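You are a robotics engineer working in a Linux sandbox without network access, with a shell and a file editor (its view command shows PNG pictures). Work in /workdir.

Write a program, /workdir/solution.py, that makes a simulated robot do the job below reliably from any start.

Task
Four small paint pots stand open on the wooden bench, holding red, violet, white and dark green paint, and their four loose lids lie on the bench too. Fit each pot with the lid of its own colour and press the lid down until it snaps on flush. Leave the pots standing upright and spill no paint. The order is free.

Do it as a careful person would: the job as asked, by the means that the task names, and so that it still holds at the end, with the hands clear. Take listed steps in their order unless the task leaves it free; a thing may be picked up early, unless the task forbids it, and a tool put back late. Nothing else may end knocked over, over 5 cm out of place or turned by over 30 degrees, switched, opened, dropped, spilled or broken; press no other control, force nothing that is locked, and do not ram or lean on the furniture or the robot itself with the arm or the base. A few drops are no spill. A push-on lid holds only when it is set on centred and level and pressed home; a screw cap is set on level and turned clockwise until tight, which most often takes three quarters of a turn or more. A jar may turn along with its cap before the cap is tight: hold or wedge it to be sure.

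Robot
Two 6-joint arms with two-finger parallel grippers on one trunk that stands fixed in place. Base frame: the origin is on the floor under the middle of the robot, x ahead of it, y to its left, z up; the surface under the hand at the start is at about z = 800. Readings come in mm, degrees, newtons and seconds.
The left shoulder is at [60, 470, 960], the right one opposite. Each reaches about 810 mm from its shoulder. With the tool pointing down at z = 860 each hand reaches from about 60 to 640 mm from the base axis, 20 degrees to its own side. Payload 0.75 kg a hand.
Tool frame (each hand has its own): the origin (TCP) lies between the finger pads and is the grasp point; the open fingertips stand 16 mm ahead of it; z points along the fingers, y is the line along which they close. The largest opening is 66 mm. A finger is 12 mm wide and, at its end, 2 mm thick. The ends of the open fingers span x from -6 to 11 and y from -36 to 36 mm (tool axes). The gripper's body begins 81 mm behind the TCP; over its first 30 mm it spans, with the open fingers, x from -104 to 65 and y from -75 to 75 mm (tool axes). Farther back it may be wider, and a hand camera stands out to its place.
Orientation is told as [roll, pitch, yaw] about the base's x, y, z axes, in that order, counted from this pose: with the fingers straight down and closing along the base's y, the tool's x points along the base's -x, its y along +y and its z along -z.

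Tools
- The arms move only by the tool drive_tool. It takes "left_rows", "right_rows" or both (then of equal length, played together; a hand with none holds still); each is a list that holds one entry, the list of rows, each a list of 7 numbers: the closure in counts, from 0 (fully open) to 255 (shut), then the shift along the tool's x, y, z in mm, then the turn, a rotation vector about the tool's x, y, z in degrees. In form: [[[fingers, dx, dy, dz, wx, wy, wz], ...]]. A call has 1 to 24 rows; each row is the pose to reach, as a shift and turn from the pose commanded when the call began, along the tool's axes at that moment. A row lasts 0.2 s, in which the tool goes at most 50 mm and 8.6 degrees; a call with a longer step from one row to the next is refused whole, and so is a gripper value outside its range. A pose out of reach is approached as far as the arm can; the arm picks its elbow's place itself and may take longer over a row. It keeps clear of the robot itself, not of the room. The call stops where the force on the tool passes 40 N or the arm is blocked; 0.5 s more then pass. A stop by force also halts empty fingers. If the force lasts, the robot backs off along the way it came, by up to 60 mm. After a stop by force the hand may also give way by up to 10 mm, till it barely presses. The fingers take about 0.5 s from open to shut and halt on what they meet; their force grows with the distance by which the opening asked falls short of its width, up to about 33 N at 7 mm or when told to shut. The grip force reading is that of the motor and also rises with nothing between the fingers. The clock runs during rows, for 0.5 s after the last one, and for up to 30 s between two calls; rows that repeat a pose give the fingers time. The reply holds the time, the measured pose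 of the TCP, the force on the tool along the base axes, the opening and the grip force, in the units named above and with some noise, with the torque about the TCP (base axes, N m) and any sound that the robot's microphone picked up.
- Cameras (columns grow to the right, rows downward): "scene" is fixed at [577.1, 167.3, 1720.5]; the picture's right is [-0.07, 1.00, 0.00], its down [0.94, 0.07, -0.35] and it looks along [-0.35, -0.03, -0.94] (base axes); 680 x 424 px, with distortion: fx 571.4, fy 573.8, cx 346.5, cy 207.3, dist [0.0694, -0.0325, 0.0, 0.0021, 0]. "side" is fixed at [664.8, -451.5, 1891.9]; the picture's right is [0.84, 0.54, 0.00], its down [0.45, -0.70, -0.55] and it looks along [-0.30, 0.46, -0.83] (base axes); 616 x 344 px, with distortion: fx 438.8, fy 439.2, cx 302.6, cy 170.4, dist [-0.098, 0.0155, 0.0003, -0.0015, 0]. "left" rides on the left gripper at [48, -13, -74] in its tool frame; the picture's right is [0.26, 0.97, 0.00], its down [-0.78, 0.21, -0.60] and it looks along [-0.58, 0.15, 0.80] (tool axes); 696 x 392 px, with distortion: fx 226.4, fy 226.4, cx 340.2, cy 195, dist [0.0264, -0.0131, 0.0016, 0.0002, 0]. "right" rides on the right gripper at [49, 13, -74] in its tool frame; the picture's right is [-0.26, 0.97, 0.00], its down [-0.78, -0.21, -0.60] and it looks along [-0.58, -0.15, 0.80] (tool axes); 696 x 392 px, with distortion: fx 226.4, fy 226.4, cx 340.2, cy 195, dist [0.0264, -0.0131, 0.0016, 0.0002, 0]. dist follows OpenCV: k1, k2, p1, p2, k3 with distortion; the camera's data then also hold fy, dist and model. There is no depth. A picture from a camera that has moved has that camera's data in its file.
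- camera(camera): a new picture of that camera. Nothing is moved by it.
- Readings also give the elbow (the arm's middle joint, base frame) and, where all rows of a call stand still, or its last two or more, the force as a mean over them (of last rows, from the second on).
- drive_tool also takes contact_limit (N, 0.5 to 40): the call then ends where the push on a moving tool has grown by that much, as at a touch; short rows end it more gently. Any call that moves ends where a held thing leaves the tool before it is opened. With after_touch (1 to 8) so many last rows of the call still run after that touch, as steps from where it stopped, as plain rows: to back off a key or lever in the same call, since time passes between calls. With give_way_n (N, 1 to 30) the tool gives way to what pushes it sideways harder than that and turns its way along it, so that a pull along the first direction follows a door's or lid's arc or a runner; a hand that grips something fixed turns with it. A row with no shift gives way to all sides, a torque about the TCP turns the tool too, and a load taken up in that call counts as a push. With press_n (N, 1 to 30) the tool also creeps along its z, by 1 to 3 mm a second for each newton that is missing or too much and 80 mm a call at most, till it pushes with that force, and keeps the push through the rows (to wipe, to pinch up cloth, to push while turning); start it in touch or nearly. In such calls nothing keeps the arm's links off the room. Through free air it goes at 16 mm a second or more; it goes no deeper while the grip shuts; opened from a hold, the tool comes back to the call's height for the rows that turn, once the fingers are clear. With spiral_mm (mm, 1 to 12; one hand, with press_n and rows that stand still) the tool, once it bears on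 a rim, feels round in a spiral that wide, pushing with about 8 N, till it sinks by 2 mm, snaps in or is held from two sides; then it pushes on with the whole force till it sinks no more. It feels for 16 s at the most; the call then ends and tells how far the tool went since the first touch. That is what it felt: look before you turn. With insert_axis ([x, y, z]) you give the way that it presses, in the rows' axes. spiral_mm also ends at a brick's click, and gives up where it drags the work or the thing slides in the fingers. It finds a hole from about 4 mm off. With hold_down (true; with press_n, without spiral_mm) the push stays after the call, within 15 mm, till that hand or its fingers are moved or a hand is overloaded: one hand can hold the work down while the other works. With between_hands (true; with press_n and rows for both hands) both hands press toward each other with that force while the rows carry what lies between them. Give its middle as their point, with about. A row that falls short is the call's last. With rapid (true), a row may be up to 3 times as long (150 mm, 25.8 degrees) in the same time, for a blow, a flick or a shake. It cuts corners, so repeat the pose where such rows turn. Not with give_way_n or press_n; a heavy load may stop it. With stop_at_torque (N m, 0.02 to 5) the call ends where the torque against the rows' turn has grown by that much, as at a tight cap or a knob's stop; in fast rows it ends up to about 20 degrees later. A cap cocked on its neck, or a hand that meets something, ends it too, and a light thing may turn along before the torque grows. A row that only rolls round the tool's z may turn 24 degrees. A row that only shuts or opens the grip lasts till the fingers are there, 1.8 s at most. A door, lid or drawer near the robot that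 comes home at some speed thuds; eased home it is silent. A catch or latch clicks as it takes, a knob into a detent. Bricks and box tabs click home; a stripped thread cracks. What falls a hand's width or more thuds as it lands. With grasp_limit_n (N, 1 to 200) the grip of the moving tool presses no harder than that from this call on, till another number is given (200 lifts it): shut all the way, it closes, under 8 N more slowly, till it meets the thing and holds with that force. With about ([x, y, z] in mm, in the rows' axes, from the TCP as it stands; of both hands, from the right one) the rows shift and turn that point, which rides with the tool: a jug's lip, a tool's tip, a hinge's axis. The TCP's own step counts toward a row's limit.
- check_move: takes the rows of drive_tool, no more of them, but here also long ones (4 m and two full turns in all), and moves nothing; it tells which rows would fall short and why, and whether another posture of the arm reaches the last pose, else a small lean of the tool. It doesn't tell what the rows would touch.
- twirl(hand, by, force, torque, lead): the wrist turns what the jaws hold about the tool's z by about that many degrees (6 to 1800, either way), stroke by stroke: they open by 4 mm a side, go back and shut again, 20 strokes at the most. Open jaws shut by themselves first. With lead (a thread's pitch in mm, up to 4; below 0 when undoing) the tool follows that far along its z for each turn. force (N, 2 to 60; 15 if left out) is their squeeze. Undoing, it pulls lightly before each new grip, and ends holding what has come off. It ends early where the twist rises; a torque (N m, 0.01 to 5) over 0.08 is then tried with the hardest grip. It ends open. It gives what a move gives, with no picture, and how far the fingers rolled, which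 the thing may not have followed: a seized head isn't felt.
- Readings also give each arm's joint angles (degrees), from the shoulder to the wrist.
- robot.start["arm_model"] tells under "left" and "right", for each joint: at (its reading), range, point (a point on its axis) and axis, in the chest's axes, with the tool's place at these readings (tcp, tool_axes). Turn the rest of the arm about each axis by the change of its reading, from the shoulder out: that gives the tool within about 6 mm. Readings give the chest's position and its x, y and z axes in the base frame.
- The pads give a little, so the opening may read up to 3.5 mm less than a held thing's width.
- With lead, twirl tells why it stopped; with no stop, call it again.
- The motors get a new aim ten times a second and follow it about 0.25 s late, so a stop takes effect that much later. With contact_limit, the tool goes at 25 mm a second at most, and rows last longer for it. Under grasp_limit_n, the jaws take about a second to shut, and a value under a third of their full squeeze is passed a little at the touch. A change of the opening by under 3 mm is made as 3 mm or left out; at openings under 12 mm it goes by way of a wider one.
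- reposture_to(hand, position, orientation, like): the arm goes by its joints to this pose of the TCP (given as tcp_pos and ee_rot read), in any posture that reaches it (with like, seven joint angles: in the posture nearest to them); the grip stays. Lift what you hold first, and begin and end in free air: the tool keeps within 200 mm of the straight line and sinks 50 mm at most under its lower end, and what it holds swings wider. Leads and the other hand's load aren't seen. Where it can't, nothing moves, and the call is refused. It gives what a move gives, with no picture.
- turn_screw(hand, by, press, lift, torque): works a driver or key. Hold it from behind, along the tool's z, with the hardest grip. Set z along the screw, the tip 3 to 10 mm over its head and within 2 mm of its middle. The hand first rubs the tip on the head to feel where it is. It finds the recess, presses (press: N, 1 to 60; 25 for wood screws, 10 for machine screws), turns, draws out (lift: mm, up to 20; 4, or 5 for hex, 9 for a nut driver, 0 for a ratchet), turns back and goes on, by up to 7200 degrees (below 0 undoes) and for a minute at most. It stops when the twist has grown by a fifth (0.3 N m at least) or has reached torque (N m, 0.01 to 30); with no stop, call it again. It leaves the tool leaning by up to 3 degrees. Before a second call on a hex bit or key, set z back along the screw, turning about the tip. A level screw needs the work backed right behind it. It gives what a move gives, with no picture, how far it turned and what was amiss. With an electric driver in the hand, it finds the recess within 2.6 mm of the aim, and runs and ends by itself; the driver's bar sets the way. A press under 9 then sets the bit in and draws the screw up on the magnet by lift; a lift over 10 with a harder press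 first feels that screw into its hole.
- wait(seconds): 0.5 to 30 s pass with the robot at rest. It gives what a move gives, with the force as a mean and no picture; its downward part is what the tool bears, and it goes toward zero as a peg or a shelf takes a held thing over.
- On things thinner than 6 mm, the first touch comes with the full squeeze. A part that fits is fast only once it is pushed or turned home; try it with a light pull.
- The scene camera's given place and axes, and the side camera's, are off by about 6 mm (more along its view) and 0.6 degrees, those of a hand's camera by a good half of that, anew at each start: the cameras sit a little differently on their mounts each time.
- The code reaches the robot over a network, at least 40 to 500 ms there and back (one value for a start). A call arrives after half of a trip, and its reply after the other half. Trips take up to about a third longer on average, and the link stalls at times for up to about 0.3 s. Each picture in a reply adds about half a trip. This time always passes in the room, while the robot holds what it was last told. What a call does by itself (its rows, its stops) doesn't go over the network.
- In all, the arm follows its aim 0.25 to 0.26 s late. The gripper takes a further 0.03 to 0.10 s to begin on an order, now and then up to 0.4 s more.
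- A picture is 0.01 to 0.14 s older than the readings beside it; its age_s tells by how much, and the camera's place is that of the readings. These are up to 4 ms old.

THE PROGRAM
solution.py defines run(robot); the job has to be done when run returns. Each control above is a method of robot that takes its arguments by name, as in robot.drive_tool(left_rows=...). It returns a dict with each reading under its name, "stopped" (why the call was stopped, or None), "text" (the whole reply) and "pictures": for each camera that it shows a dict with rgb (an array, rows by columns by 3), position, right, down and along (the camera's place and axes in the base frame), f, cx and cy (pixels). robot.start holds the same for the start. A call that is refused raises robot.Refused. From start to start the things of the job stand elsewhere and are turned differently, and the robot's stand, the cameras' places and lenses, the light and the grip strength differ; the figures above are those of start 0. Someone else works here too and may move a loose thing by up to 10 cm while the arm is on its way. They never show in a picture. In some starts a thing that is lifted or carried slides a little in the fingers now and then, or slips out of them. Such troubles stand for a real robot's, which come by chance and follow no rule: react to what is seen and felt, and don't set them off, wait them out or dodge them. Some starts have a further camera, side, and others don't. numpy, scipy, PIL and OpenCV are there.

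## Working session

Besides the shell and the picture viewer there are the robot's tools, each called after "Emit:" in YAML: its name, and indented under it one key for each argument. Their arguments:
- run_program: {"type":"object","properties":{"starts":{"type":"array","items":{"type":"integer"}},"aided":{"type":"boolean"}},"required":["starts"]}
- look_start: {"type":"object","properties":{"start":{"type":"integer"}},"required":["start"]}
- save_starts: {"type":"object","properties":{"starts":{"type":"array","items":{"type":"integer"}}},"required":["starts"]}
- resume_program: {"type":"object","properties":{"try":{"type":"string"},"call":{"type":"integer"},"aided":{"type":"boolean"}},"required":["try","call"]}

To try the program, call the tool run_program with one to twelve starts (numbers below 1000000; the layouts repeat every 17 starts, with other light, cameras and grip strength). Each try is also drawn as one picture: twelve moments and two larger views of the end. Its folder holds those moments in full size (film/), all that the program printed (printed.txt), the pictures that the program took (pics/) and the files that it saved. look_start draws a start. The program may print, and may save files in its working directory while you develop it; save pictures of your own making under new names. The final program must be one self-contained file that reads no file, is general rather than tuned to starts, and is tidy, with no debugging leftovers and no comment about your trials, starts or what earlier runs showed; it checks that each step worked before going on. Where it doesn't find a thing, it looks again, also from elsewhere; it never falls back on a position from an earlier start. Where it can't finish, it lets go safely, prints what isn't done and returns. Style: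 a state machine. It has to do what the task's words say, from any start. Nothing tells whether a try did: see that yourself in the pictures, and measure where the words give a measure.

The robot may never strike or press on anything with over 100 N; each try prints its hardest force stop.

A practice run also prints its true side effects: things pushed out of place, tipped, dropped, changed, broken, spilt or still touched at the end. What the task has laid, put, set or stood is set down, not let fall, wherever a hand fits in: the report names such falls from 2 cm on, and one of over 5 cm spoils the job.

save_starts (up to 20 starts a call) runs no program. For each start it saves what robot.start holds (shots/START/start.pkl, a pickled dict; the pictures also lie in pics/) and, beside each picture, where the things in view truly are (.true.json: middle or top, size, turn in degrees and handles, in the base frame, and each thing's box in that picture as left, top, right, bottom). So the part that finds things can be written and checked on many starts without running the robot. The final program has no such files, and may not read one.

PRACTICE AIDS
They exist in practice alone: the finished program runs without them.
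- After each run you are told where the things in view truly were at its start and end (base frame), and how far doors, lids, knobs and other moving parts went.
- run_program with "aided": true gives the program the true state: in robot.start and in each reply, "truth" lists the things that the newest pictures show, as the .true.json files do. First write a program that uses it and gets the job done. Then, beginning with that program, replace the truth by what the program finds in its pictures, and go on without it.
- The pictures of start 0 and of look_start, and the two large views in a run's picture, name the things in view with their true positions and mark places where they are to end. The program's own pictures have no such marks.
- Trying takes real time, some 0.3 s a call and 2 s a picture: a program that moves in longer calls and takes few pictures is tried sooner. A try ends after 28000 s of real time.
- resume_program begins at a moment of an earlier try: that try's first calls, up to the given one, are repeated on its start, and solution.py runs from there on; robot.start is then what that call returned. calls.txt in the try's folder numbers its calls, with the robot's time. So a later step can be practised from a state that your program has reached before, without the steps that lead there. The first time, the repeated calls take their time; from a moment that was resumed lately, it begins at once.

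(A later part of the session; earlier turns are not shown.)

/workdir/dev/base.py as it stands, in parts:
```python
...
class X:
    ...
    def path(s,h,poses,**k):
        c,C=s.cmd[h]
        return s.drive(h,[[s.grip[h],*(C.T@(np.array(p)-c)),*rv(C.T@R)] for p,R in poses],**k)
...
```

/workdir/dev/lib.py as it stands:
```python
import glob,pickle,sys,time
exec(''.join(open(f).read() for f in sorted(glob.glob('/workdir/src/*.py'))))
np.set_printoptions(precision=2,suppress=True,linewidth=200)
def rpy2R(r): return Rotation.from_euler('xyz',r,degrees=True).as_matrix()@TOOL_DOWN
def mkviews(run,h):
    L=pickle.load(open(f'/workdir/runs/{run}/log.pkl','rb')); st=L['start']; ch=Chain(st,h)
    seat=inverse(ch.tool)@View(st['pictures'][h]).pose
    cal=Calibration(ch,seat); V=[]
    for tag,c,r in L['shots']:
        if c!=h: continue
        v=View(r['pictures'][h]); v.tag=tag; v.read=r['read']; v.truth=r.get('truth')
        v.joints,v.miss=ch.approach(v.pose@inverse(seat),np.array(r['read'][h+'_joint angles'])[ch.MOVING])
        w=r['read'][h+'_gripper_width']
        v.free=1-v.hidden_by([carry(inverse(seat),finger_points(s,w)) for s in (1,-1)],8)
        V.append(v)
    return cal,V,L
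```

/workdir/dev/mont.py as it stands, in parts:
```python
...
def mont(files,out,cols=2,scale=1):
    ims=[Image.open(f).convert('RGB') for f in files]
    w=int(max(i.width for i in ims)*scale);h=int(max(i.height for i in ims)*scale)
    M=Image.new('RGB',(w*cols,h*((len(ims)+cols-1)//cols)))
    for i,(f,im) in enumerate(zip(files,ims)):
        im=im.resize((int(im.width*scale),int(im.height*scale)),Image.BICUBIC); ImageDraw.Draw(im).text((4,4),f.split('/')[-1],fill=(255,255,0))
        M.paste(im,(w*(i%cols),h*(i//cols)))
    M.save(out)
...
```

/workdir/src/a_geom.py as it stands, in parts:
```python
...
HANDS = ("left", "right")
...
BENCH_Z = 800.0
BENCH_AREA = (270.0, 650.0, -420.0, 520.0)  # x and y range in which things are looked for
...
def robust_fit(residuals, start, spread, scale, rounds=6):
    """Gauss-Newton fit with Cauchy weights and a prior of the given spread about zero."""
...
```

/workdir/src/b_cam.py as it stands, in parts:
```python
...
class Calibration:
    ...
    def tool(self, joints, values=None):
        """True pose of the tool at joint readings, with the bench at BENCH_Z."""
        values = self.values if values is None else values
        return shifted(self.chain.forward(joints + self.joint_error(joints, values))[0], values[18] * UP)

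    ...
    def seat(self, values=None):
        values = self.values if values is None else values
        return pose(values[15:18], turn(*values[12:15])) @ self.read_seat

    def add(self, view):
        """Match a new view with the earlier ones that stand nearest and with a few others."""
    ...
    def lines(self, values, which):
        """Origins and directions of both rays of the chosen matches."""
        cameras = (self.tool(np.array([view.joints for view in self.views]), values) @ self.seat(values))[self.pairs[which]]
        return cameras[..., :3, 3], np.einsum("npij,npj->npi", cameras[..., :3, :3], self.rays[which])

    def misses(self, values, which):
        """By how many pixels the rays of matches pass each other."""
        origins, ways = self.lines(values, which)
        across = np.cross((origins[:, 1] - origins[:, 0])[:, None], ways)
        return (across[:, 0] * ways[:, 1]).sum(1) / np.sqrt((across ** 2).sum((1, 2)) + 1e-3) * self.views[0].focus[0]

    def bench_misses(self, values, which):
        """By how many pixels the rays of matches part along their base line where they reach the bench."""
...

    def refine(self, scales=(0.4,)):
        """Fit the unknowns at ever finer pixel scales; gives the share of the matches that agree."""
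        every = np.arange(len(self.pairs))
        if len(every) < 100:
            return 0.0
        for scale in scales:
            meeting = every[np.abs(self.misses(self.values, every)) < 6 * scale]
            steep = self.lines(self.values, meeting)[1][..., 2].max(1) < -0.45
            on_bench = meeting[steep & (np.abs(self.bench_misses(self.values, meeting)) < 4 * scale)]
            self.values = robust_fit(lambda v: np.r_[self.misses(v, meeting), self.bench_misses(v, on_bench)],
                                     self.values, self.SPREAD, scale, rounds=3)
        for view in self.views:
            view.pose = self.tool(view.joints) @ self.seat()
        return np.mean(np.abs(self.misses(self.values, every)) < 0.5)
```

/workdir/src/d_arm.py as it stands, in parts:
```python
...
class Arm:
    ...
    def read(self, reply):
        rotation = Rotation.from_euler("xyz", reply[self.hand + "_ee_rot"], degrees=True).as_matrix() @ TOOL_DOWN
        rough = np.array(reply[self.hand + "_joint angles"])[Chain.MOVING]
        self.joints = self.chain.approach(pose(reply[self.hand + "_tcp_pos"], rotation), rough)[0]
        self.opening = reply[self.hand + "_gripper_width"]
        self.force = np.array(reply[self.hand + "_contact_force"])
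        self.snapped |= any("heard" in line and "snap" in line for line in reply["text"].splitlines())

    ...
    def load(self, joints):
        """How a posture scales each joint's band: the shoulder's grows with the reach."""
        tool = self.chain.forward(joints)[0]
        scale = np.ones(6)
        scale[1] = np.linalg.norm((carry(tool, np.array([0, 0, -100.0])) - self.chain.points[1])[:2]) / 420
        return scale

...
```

```bash
cd /workdir; cat dev/e9.py; cat dev/crop1.py; ls runs/012_start0 runs/012_start0/pics | head -40; cat dev/mont.py
```

```text
def run(robot):
    x=X(robot); rng=np.random.default_rng(1)
    T={}
    try:
        for h,s in (('left',1),('right',-1)):
            p,R=x.pose(h); x.to(h,[p[0],p[1],max(p[2],1080)]); x.to(h,[300,s*400,1090],R0,hold=1)
        for c in ('scene','side'):
            try:
                for t in robot.camera(camera=c)['truth']: T[t['name']]=t
            except Exception as e: print(e)
        for h,s,cols in (('left',1,('red','violet')),('right',-1,('white','dark green'))):
            y0=220 if s>0 else -130
            L=[(380,y0,1050,0,0,0),(450,y0-60*s,1020,0,0,0),(420,y0-60*s,1000,0,0,-45*s),(400,y0,980,0,0,30*s),
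               (420,y0+40*s,980,0,-20,0),(420,y0+40*s,980,15,0,0),(420,y0,980,-15,0,10),(380,y0,960,0,10,0)]
            for l in L:
                x.to(h,l[:3],rpy2R(l[3:]),hold=2); r=x.shot(h,'cal')
                for t in r['truth']: T[t['name']]=t
            for c in cols:
                t=T[c+' paint pot']; P=np.array(t['centre']); d=P[:2]-[60,470*s]; r=np.linalg.norm(d); a=np.degrees(np.arctan2(d[1],d[0]))
                az=a*0.7+(t['yaw']-a*0.7+45)%90-45; lean=float(np.clip((r-500)/3.5,0,32)); R=att(az,lean); u=RV([0,0,az])
                x.to(h,[P[0]-20,P[1]+20*s,980],R,hold=1)
                for o in ((30,0,945),(10,50,935),(10,-50,935),(-70,0,925),(0,0,925)):
                    x.to(h,np.r_[P[:2],0]+u@np.array(o),R,hold=2); x.shot(h,c+' pot')
                x.by(h,[-10,10*s,60])
                P=np.array(T[c+' pot lid']['centre']); R=att(0,max(lean,float(np.clip((np.linalg.norm(P[:2]-[60,470*s])-520)/3,0,32))))
                x.to(h,[P[0],P[1],980],R,hold=1)
                for o in ((0,0,930),(0,0,880)):
                    x.to(h,np.r_[P[:2],0]+o,R,hold=2); x.shot(h,c+' lid')
                x.by(h,[-10,10*s,100])
            x.to(h,[300,s*400,1090],R0,hold=1)
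    finally: x.save(); pickle.dump(T,open('T.pkl','wb'))
import sys; sys.path.insert(0,'/workdir/dev')
from vis0 import *
run=sys.argv[1]
L=pickle.load(open(f'runs/{run}/log.pkl','rb')); T=pickle.load(open(f'runs/{run}/T.pkl','rb'))
rows={}
for tag,h,r in L['shots']:
    if tag=='cal': continue
    c,kind=tag.rsplit(' ',1); t=T[c+(' paint pot' if kind=='pot' else ' pot lid')]
    cam=Cam(r['pictures'][h]); uv=cam.proj(np.array([*t['centre'][:2],852 if kind=='pot' else 807.]))
    im=cv2.getRectSubPix(cam.rgb,(140,140),(float(uv[0]),float(uv[1])))
    rows.setdefault(c,[]).append(cv2.resize(im,None,fx=2,fy=2,interpolation=cv2.INTER_CUBIC))
cv2.imwrite('/tmp/c.png',np.vstack([np.hstack(v[:6]) for v in rows.values()])[...,::-1])
runs/012_start0:
T.pkl
calls.txt
film
film.png
log.pkl
pics
printed.txt
solution.py

runs/012_start0/pics:
000_left.json
000_left.png
000_right.json
000_right.png
000_scene.json
000_scene.png
000_side.json
000_side.png
006_scene.json
006_scene.png
007_side.json
007_side.png
009_left.json
009_left.png
012_left.json
012_left.png
014_left.json
014_left.png
017_left.json
017_left.png
019_left.json
019_left.png
022_left.json
022_left.png
024_left.json
024_left.png
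026_left.json
026_left.png
030_left.json
import sys,glob
from PIL import Image, ImageDraw
def mont(files,out,cols=2,scale=1):
    ims=[Image.open(f).convert('RGB') for f in files]
    w=int(max(i.width for i in ims)*scale);h=int(max(i.height for i in ims)*scale)
    M=Image.new('RGB',(w*cols,h*((len(ims)+cols-1)//cols)))
    for i,(f,im) in enumerate(zip(files,ims)):
        im=im.resize((int(im.width*scale),int(im.height*scale)),Image.BICUBIC); ImageDraw.Draw(im).text((4,4),f.split('/')[-1],fill=(255,255,0))
        M.paste(im,(w*(i%cols),h*(i//cols)))
    M.save(out)
if __name__=='__main__':
    mont(sys.argv[4:],sys.argv[1],int(sys.argv[2]),float(sys.argv[3]))
```

View /workdir/start0/pics/000_scene.png

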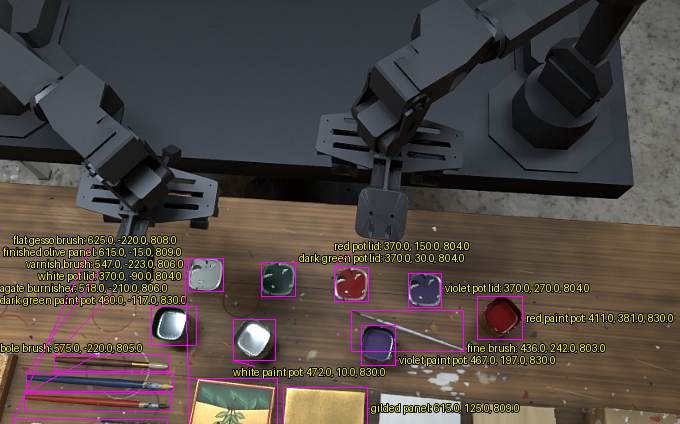

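```bash
cd /workdir; python3 dev/crop1.py 012_start0; cp /tmp/c.png /tmp/c0.png; python3 dev/crop1.py 012_start7; cp /tmp/c.png /tmp/c7.png
```

```text
(no output)
```

View /tmp/c0.png

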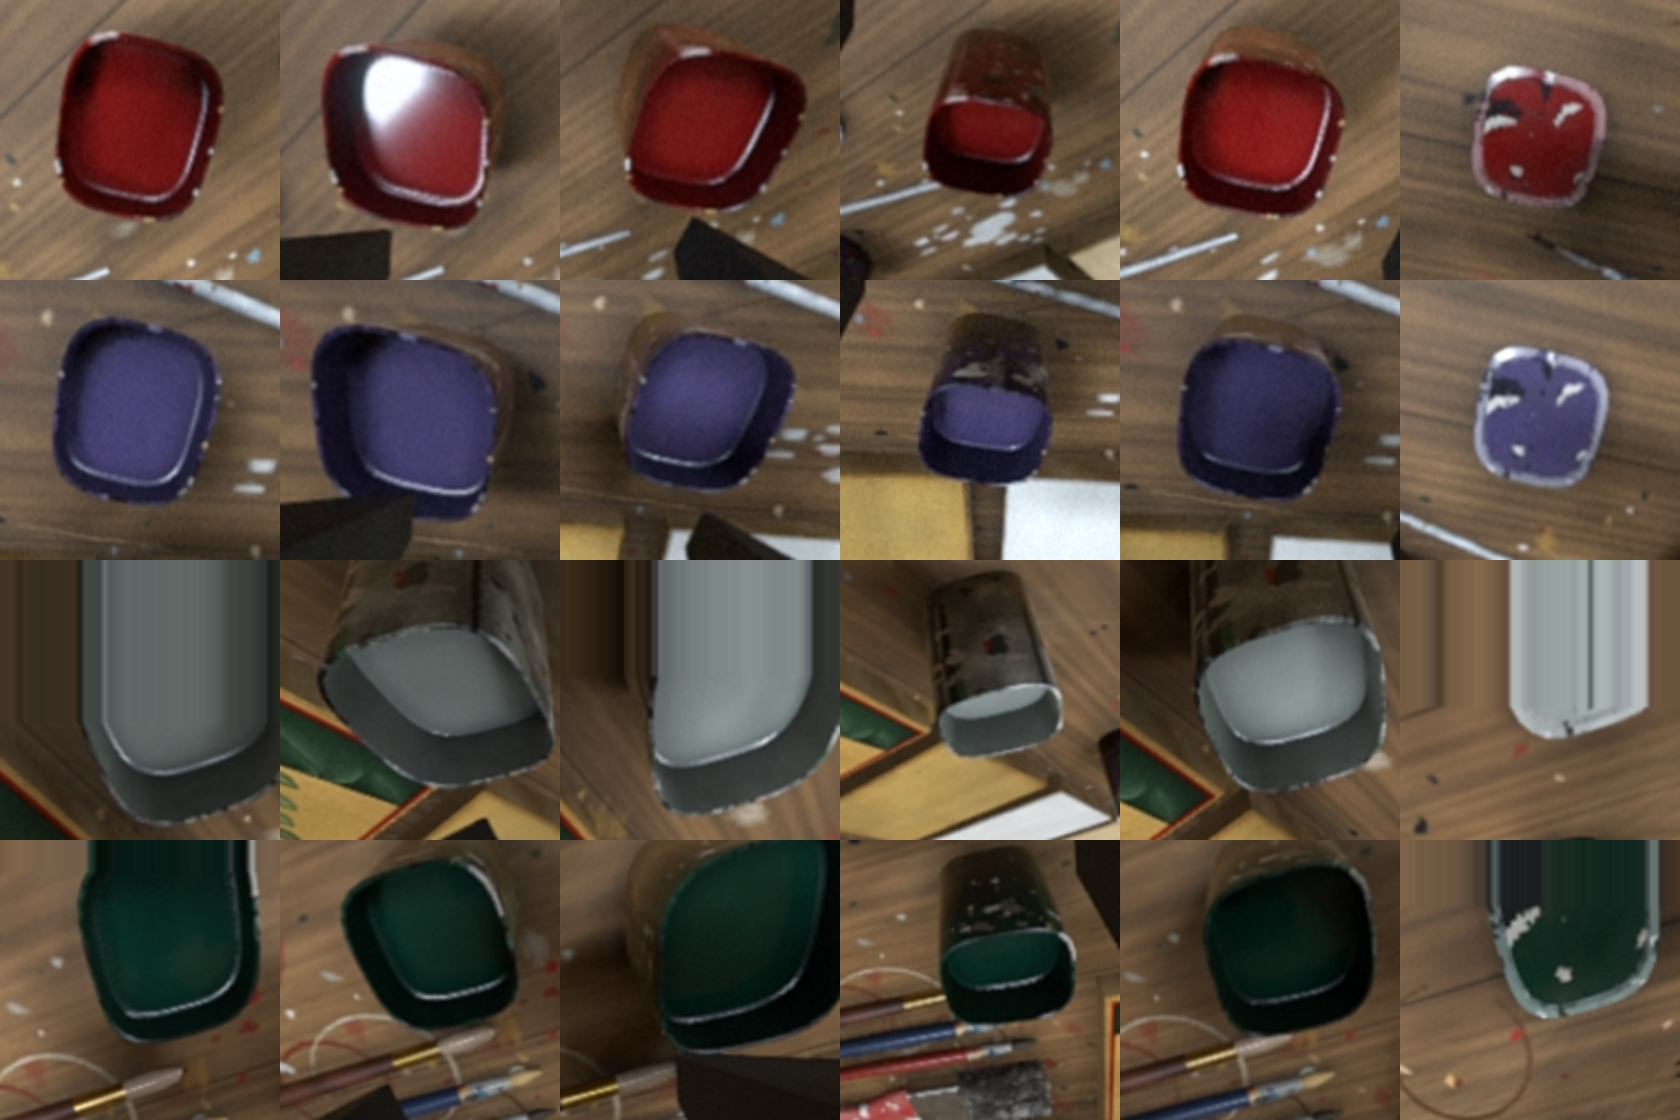

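View /tmp/c7.png

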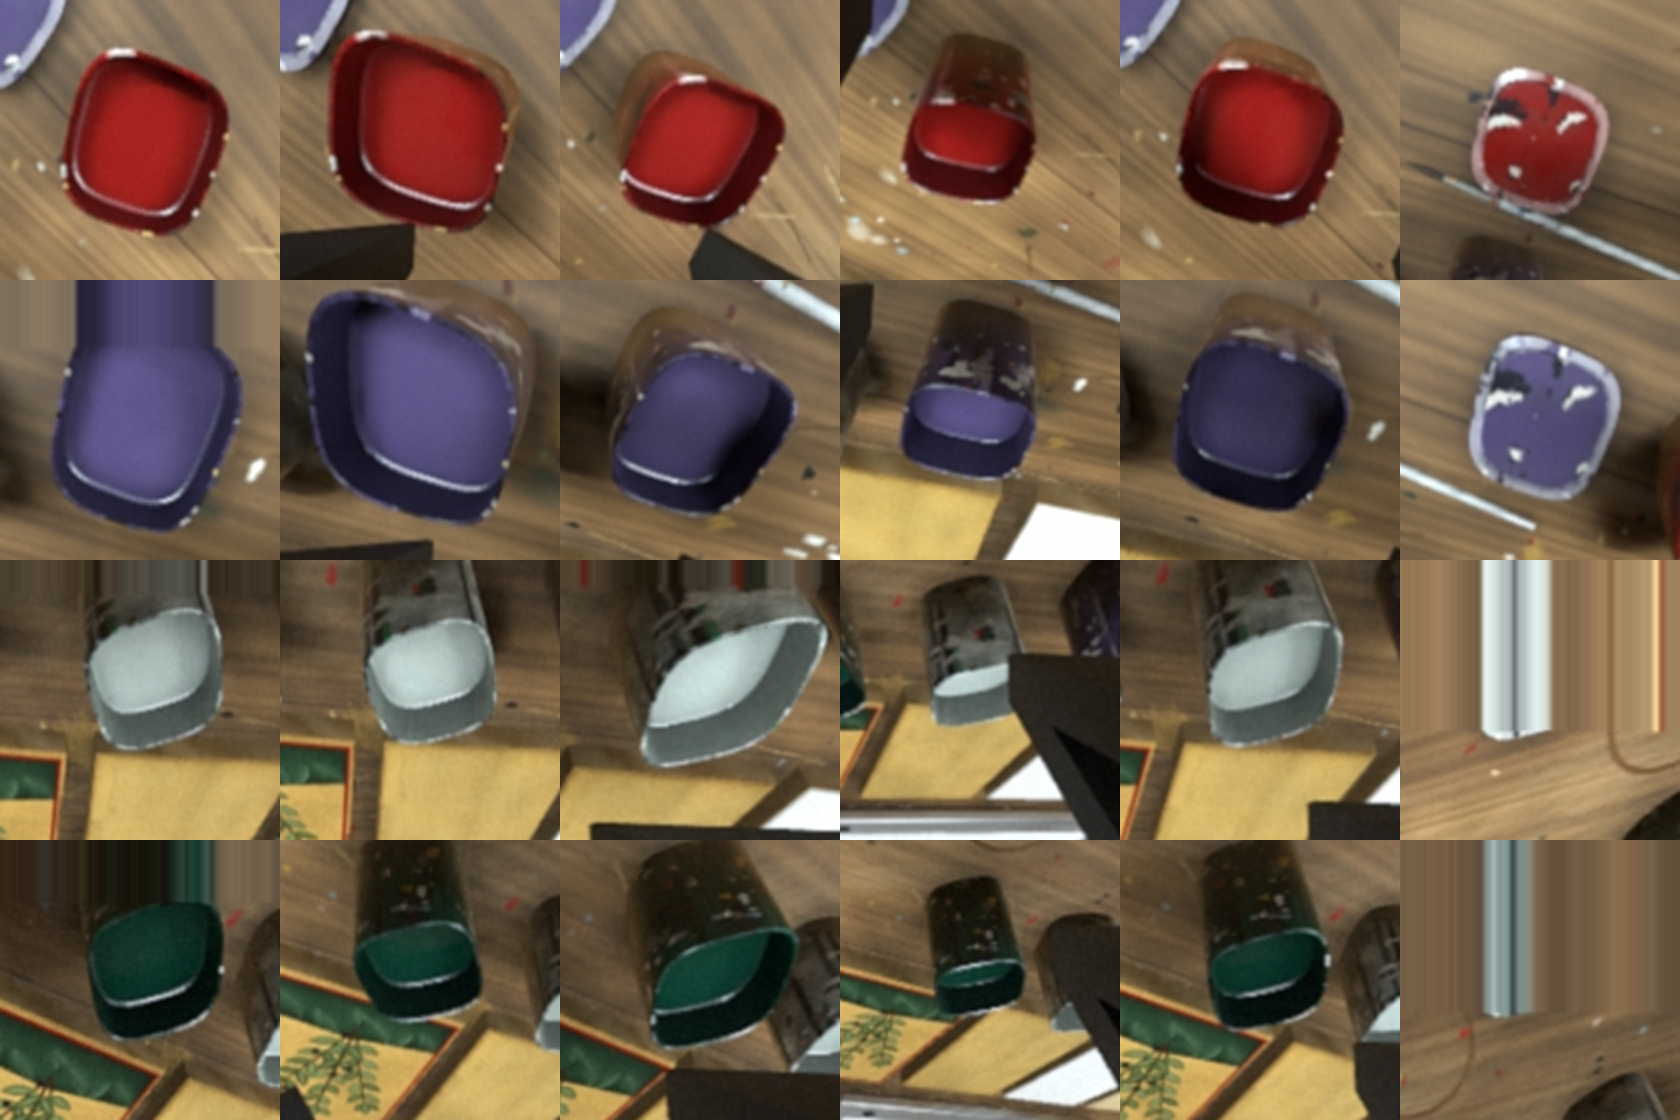

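```bash
cd /workdir; ls runs/005_start0/pics/*.png runs/003_start0/pics/*.png | xargs -n1 basename | tr '\n' ' '; python3 - <<'E'
import glob
f=sorted(glob.glob('runs/005_start0/pics/*left.png'))
print(f)
import sys; sys.path.insert(0,'dev')
from mont import mont
mont(f[1:5],'/tmp/c.png',2,1.2)
E
```

```text
000_left.png 000_right.png 000_scene.png 000_side.png 005_left.png 011_left.png 017_left.png 023_left.png 029_left.png 035_left.png 040_left.png 046_left.png 050_left.png 056_left.png 057_scene.png 058_side.png 000_left.png 000_right.png 000_scene.png 000_side.png 002_left.png 005_left.png 017_left.png 020_left.png 023_left.png 025_left.png 027_left.png 030_left.png 032_left.png ['runs/005_start0/pics/000_left.png', 'runs/005_start0/pics/002_left.png', 'runs/005_start0/pics/005_left.png', 'runs/005_start0/pics/017_left.png', 'runs/005_start0/pics/020_left.png', 'runs/005_start0/pics/023_left.png', 'runs/005_start0/pics/025_left.png', 'runs/005_start0/pics/027_left.png', 'runs/005_start0/pics/030_left.png', 'runs/005_start0/pics/032_left.png']
```

View /tmp/c.png

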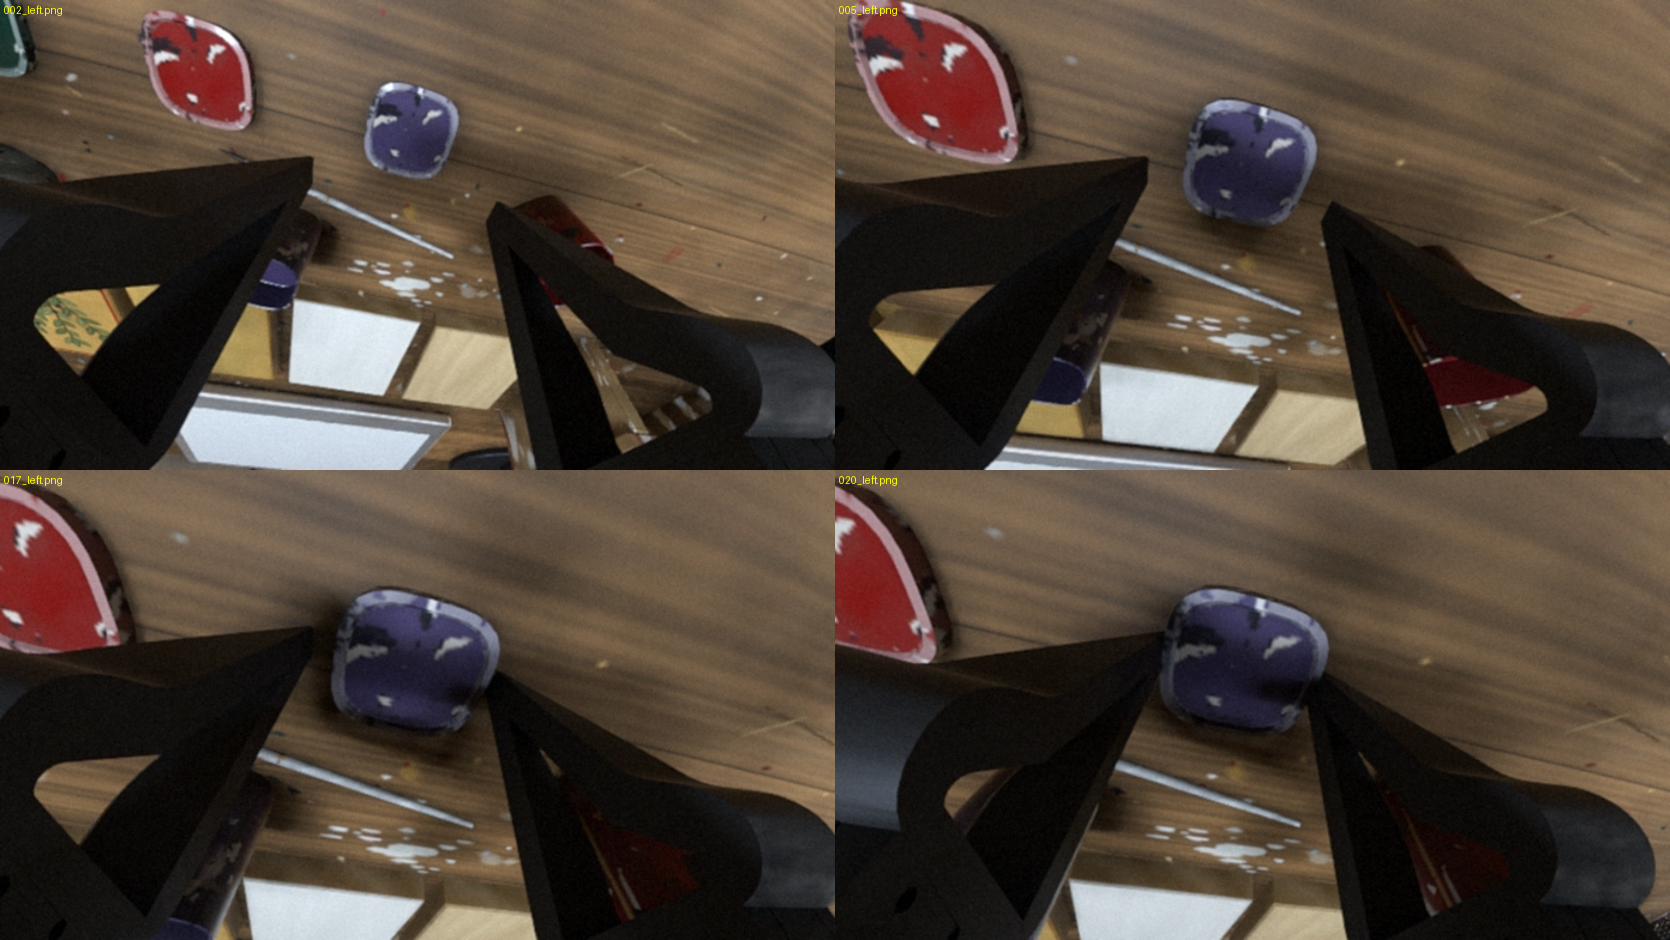

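```bash
cd /workdir; python3 - <<'E'
s=open('src/b_cam.py').read()
a=s.index('    def refine(self')
s=s[:a]+'''    def fit(self, scale, with_bench):
        every = np.arange(len(self.pairs))
        meeting = every[np.abs(self.misses(self.values, every)) < 6 * scale]
        steep = self.lines(self.values, meeting)[1][..., 2].max(1) < -0.45
        on_bench = meeting[with_bench & steep & (np.abs(self.bench_misses(self.values, meeting)) < 4 * scale)]
        self.values = robust_fit(lambda v: np.r_[self.misses(v, meeting), self.bench_misses(v, on_bench)],
                                 self.values, self.SPREAD, scale, rounds=3)
        for view in self.views:
            view.pose = self.tool(view.joints) @ self.seat()

    def bench_height(self):
        """Height of the lowest crowded level among the matched features."""
        meeting = np.flatnonzero(np.abs(self.misses(self.values, slice(None))) < 0.6)
        origins, ways = self.lines(self.values, meeting)
        across = np.cross(ways[:, 0], ways[:, 1])
        parallax = np.linalg.norm(across, axis=1)
        lengths = (np.cross(origins[:, 1] - origins[:, 0], ways[:, 1]) * across).sum(1) / (parallax ** 2 + 1e-9)
        x, _, z = (origins[:, 0] + ways[:, 0] * lengths[:, None]).T
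        heights = z[(parallax > 0.12) & (np.abs(z - BENCH_Z) < 30) & (x > BENCH_AREA[0] + 30)]
        if len(heights) < 20:
            return None
        crowd = (np.abs(heights[:, None] - heights) < 1.0).sum(1)
        level = heights[crowd >= 0.3 * crowd.max()].min()
        for _ in range(3):
            level = np.median(heights[np.abs(heights - level) < 2.0])
        return level

    def solve(self):
        """Fit the unknowns afresh, at ever finer pixel scales. False if the pictures do not bear the result out."""
        if len(self.pairs) < 200:
            return False
        self.values = np.zeros(len(self.SPREAD))
        for scale in (4, 2, 1, 0.4):
            self.fit(scale, False)
        height = self.bench_height()
        if height is None:
            return False
        self.values[18] += BENCH_Z - height
        for scale in (0.4, 0.3):
            self.fit(scale, True)
        return np.mean(np.abs(self.misses(self.values, slice(None))) < 0.5) > 0.4
'''
open('src/b_cam.py','w').write(s)
E
cat > dev/mkcal.py <<'E'
from lib import *
import os
for run in sys.argv[1:]:
  out={}
  T=pickle.load(open(f'/workdir/runs/{run}/T.pkl','rb')) if os.path.exists(f'/workdir/runs/{run}/T.pkl') else None
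  for h in HANDS:
    cal,V,L=mkviews(run,h); t=time.time()
    for v in [v for v in V if v.joints[2]>35][:8]: cal.add(v)
    ok=cal.solve(); v8=cal.values.copy()
    print(run,h,ok,len(cal.pairs),np.mean(np.abs(cal.misses(cal.values,slice(None)))<.5).round(2),round(time.time()-t,1),'\n ',v8)
    for v in V:
        if v not in cal.views and v.joints[2]>33: cal.add(v)
    cal.fit(.6,True);cal.fit(.3,True); print(' ',cal.values,round(time.time()-t,1))
    out[h]=(v8,cal.values)
  pickle.dump(out,open(f'/workdir/runs/{run}/cal.pkl','wb'))
E
cd dev; ls -ld ../runs/012_start0; python3 mkcal.py 012_start0 012_start6 012_start7 012_start10 011_start2 011_start4 011_start5
```

```text
drwxr-xr-x 4 agent agent 4096 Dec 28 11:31 ../runs/012_start0
012_start0 left True 2450 0.78 2.5 
  [-0.   -0.16  0.28  1.33 -0.25 -3.94  0.   -0.02 -0.01  0.26  0.58 -0.   -0.13 -0.03  0.07 -0.06  2.14  0.97 -0.66]
  [-0.   -0.17  0.31  1.31 -0.2  -3.96  0.   -0.12  0.08  0.35  0.59  0.   -0.17 -0.06  0.07 -0.24  2.    0.52 -0.62] 6.0
012_start0 right True 2320 0.85 2.4 
  [ 0.    0.45  0.01  0.08  1.93 -0.91  0.   -0.02 -0.12  0.14  0.17  0.    0.07 -0.18 -0.02 -4.48 -2.03  3.43  2.22]
  [ 0.    0.5   0.22  0.02  1.92 -1.02  0.    0.08  0.02  0.04 -0.1  -0.    0.05 -0.18 -0.02 -4.61 -1.85  3.72  3.97] 6.1
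012_start6 left True 2649 0.8 2.3 
  [ 0.    0.38 -0.59 -0.18  0.09 -0.62  0.    0.1  -0.2   0.56  0.48 -0.   -0.12  0.02  0.01  1.47 -1.69 -0.26 -2.09]
  [-0.   -0.03 -0.04 -0.14  0.04 -0.61  0.   -0.15  0.19  0.5   0.16 -0.   -0.11  0.01  0.01  1.49 -1.69 -0.24 -1.57] 5.3
012_start6 right True 2319 0.84 2.3 
  [-0.    0.68 -0.31 -2.37 -0.69  3.12  0.   -0.08 -0.1   0.2   0.41 -0.   -0.08  0.15  0.06 -0.26  3.39 -4.64  1.11]
  [-0.    1.04 -0.49 -2.38 -0.62  3.14  0.    0.01 -0.09 -0.18  0.03 -0.   -0.11  0.16  0.06 -0.29  3.11 -3.6   3.27] 6.0
012_start7 left True 2937 0.81 2.4 
  [-0.    0.01 -0.49  0.88  0.44  2.07  0.    0.    0.01  0.36  0.09  0.   -0.12  0.03 -0.04  0.36  1.37 -0.25 -4.19]
  [ 0.    0.01 -0.41  0.98  0.43  2.08  0.   -0.07 -0.11  0.39  0.28  0.   -0.15  0.04 -0.04  0.25  1.18 -0.28 -1.59] 6.0
012_start7 right True 2424 0.84 2.2 
  [ 0.    0.59 -0.46 -3.21  0.2   0.01  0.    0.01 -0.3  -0.29  0.21  0.   -0.03 -0.14  0.   -4.9  -1.32  4.47  1.95]
  [-0.    0.94 -0.83 -3.23  0.19  0.01  0.    0.19 -0.55 -0.37  0.11 -0.   -0.06 -0.09  0.   -5.02 -1.42  4.95  2.76] 5.1
012_start10 left True 2558 0.78 2.1 
  [-0.    0.41 -0.02 -1.23  1.3  -0.38  0.   -0.13  0.1   0.06  0.   -0.    0.36  0.41  0.01 -1.29 -0.91  0.43  0.64]
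  [-0.    0.34  0.24 -1.02  1.22 -0.32  0.   -0.06  0.08  0.24  0.09 -0.    0.24  0.4   0.01 -1.25 -1.3   0.09  2.55] 5.6
012_start10 right True 1990 0.83 2.0 
  [ 0.    0.82 -0.3   1.86 -0.31  1.64  0.    0.07 -0.25 -0.24  0.71  0.    0.01 -0.28  0.03 -1.11 -0.15  2.83  1.56]
  [-0.    1.79 -0.9   1.86 -0.33  1.64  0.    0.13 -0.56 -0.61  0.33 -0.   -0.04 -0.17  0.03 -1.65 -0.61  4.08  7.8 ] 4.9
011_start2 left True 2589 0.8 2.3 
  [-0.    0.19 -0.2   1.81 -1.23 -0.91  0.   -0.03 -0.18  0.36  0.93 -0.   -0.12  0.31  0.02  2.32 -4.58 -5.97 -0.07]
  [-0.   -0.05 -0.    1.8  -1.26 -0.9   0.   -0.15 -0.01  0.41  0.82  0.   -0.13  0.31  0.02  2.18 -4.71 -5.85 -0.91] 5.1
011_start2 right True 2716 0.83 2.4 
  [-0.    0.17  0.35 -0.37  0.06 -3.8   0.   -0.36  0.26 -0.08 -0.04  0.    0.3   0.1  -0.07 -5.99 -2.91  4.64  2.44]
  [-0.    2.87 -0.58 -0.32  0.04 -3.87  0.    0.12 -0.35 -0.51  0.34 -0.    0.24  0.21 -0.07 -6.76 -2.96  4.62 12.39] 5.2
011_start4 left True 2811 0.82 2.2 
  [-0.    0.26 -0.68 -0.12 -1.59 -1.77  0.    0.16  0.08  0.15 -0.1  -0.   -0.   -0.14  0.03 -3.98  0.02 -0.68 -3.65]
  [-0.    0.23 -0.55 -0.13 -1.65 -1.73  0.    0.11  0.11 -0.07 -0.17 -0.    0.01 -0.11  0.03 -4.05  0.14 -0.02 -2.33] 4.8
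011_start4 right True 2595 0.84 2.3 
  [ 0.    0.62 -0.37  0.56  0.77 -0.19  0.   -0.1   0.09 -0.15 -0.05  0.    0.06  0.07 -0.   -3.7  -1.47  2.78  1.94]
  [ 0.    2.3  -1.25  0.58  0.67 -0.16  0.    0.16 -0.6  -0.37  0.45  0.    0.11  0.18 -0.   -4.22 -1.54  2.65  8.63] 5.2
011_start5 left True 2622 0.8 2.5 
  [ 0.   -0.77  0.89  0.49 -1.35  0.52  0.   -0.32  0.35  0.32  0.04  0.   -0.28 -0.06 -0.01  0.83  1.09 -2.92 -0.87]
  [-0.   -0.63  0.68  0.43 -1.34  0.51  0.   -0.23  0.26  0.35  0.15  0.   -0.29 -0.09 -0.01  0.94  1.09 -2.8  -1.52] 5.4
011_start5 right True 2916 0.88 2.3 
  [-0.    1.06 -0.03 -0.75 -2.01 -3.11  0.   -0.09  0.41 -0.12 -0.08  0.    0.37 -0.42 -0.06 -2.73  2.12  4.21  4.35]
  [ 0.    3.56 -1.28 -0.69 -2.16 -3.08  0.    0.09 -0.62 -0.71  0.45 -0.    0.39 -0.2  -0.06 -3.83  1.98  5.21 16.55] 5.0
```

```bash
cd /workdir/dev; cat > t4.py <<'E'
from lib import *
ims=[]
for run,h in (('011_start5','right'),('011_start2','right'),('012_start10','right'),('011_start5','left')):
    cal,V,L=mkviews(run,h); t=time.time()
    print([round(v.joints[2]) for v in V])
    for v in V:
        if v.joints[2]>33: cal.add(v)
    for sc in (4,2,1,.4,.3): cal.fit(sc,False)
    hh=cal.bench_height(); print(run,h,cal.values,hh)
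    cal.values[18]+=800-hh
    ev=np.arange(len(cal.pairs)); m=ev[abs(cal.misses(cal.values,ev))<.6]
    o,w=cal.lines(cal.values,m); n=np.cross(w[:,0],w[:,1]); s=(np.cross(o[:,1]-o[:,0],w[:,1])*n).sum(1)/(n*n).sum(1); P=o[:,0]+w[:,0]*s[:,None]
    ok=(np.linalg.norm(n,axis=1)>.15)&(abs(P[:,2]-800)<30); P=P[ok]
    im=np.zeros((240,1400,3),np.uint8); cv2.line(im,(0,180),(1400,180),(0,0,255))
    for p in P:
        cv2.circle(im,(int((p[0]-250)*1.3),int(180-(p[2]-800)*8)),1,(255,255,255),-1); cv2.circle(im,(int(1050+(p[1]-(220 if h=='left' else -130))*.9),int(180-(p[2]-800)*8)),1,(0,255,255),-1)
    ims.append(im)
    for i in range(3): cal.fit(.3,True); print('   ',cal.values)
cv2.imwrite('/tmp/c.png',np.vstack(ims))
E
python3 t4.py
```

```text
[61, 41, 24, 45, 69, 90, 85, 52, 69, 75, 65, 75, 65, 75, 70, 75, 48, 69]
011_start5 right [ 0.    0.47 -0.31 -0.74 -2.08 -3.1   0.   -0.03  0.1   0.05 -0.01  0.    0.41 -0.4  -0.06 -2.7   1.99  4.48  0.  ] 798.3944230491114
    [-0.    0.98 -0.36 -0.75 -2.05 -3.08  0.   -0.01  0.12 -0.01  0.02  0.    0.37 -0.4  -0.05 -2.71  1.88  4.37  3.43]
    [-0.    1.35 -0.47 -0.75 -2.05 -3.07  0.    0.02  0.06 -0.09  0.03  0.    0.37 -0.39 -0.05 -2.79  1.86  4.42  5.08]
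    [-0.    1.64 -0.56 -0.74 -2.05 -3.07  0.    0.04  0.01 -0.15  0.04 -0.    0.37 -0.38 -0.05 -2.87  1.84  4.47  6.45]
[62, 41, 27, 45, 69, 90, 85, 53, 70, 75, 66, 75, 64, 75, 70, 75, 48, 70]
011_start2 right [-0.   -0.09  0.41 -0.36  0.14 -3.87  0.   -0.06  0.29  0.08 -0.05  0.    0.21  0.04 -0.07 -5.7  -3.04  4.33 -0.  ] 800.1343400743212
    [-0.    0.45  0.36 -0.35  0.14 -3.84  0.   -0.03  0.34 -0.07 -0.16  0.    0.2   0.07 -0.07 -5.87 -3.13  4.47  2.  ]
    [ 0.    0.94  0.2  -0.35  0.12 -3.83  0.   -0.    0.22 -0.2  -0.12  0.    0.21  0.11 -0.07 -6.1  -3.1   4.62  4.21]
    [-0.    1.49 -0.02 -0.34  0.1  -3.84  0.    0.04  0.06 -0.32 -0.01  0.    0.22  0.15 -0.07 -6.32 -3.06  4.71  6.68]
[62, 17, 46, 74, 93, 88, 59, 73, 33, 54, 38, 81, 56, 101, 105, 64, 68, 73, 97, 77, 68, 72]
012_start10 right [-0.    0.39 -0.35  1.85 -0.32  1.64  0.    0.03 -0.21 -0.27  0.21  0.    0.01 -0.3   0.03 -0.96 -0.46  3.52  0.  ] 796.9188333250308
    [-0.    0.29 -0.22  1.85 -0.34  1.64  0.    0.01 -0.09 -0.24  0.08  0.    0.03 -0.3   0.03 -0.92 -0.47  3.56  2.  ]
    [ 0.    0.32 -0.24  1.85 -0.34  1.64  0.    0.01 -0.11 -0.27  0.08  0.    0.03 -0.29  0.03 -0.95 -0.47  3.65  2.09]
    [-0.    0.35 -0.25  1.85 -0.34  1.64  0.    0.01 -0.12 -0.29  0.08  0.    0.03 -0.29  0.03 -0.97 -0.47  3.7   2.22]
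[81, 66, 63, 73, 88, 105, 83, 93, 88, 92, 84, 93, 98, 93, 88, 93, 75, 84]
011_start5 left [-0.   -0.75  0.75  0.43 -1.37  0.52  0.   -0.27  0.28  0.41  0.15 -0.   -0.31 -0.07 -0.01  0.92  0.97 -2.94  0.  ] 801.6764273923748
    [-0.   -0.65  0.69  0.43 -1.35  0.51  0.   -0.23  0.26  0.36  0.16  0.   -0.29 -0.09 -0.01  0.93  1.08 -2.83 -1.51]
    [ 0.   -0.64  0.68  0.43 -1.35  0.51  0.   -0.23  0.26  0.36  0.16  0.   -0.29 -0.09 -0.01  0.93  1.09 -2.82 -1.51]
    [ 0.   -0.64  0.68  0.43 -1.35  0.51  0.   -0.23  0.26  0.36  0.16  0.   -0.29 -0.09 -0.01  0.93  1.1  -2.82 -1.52]
```

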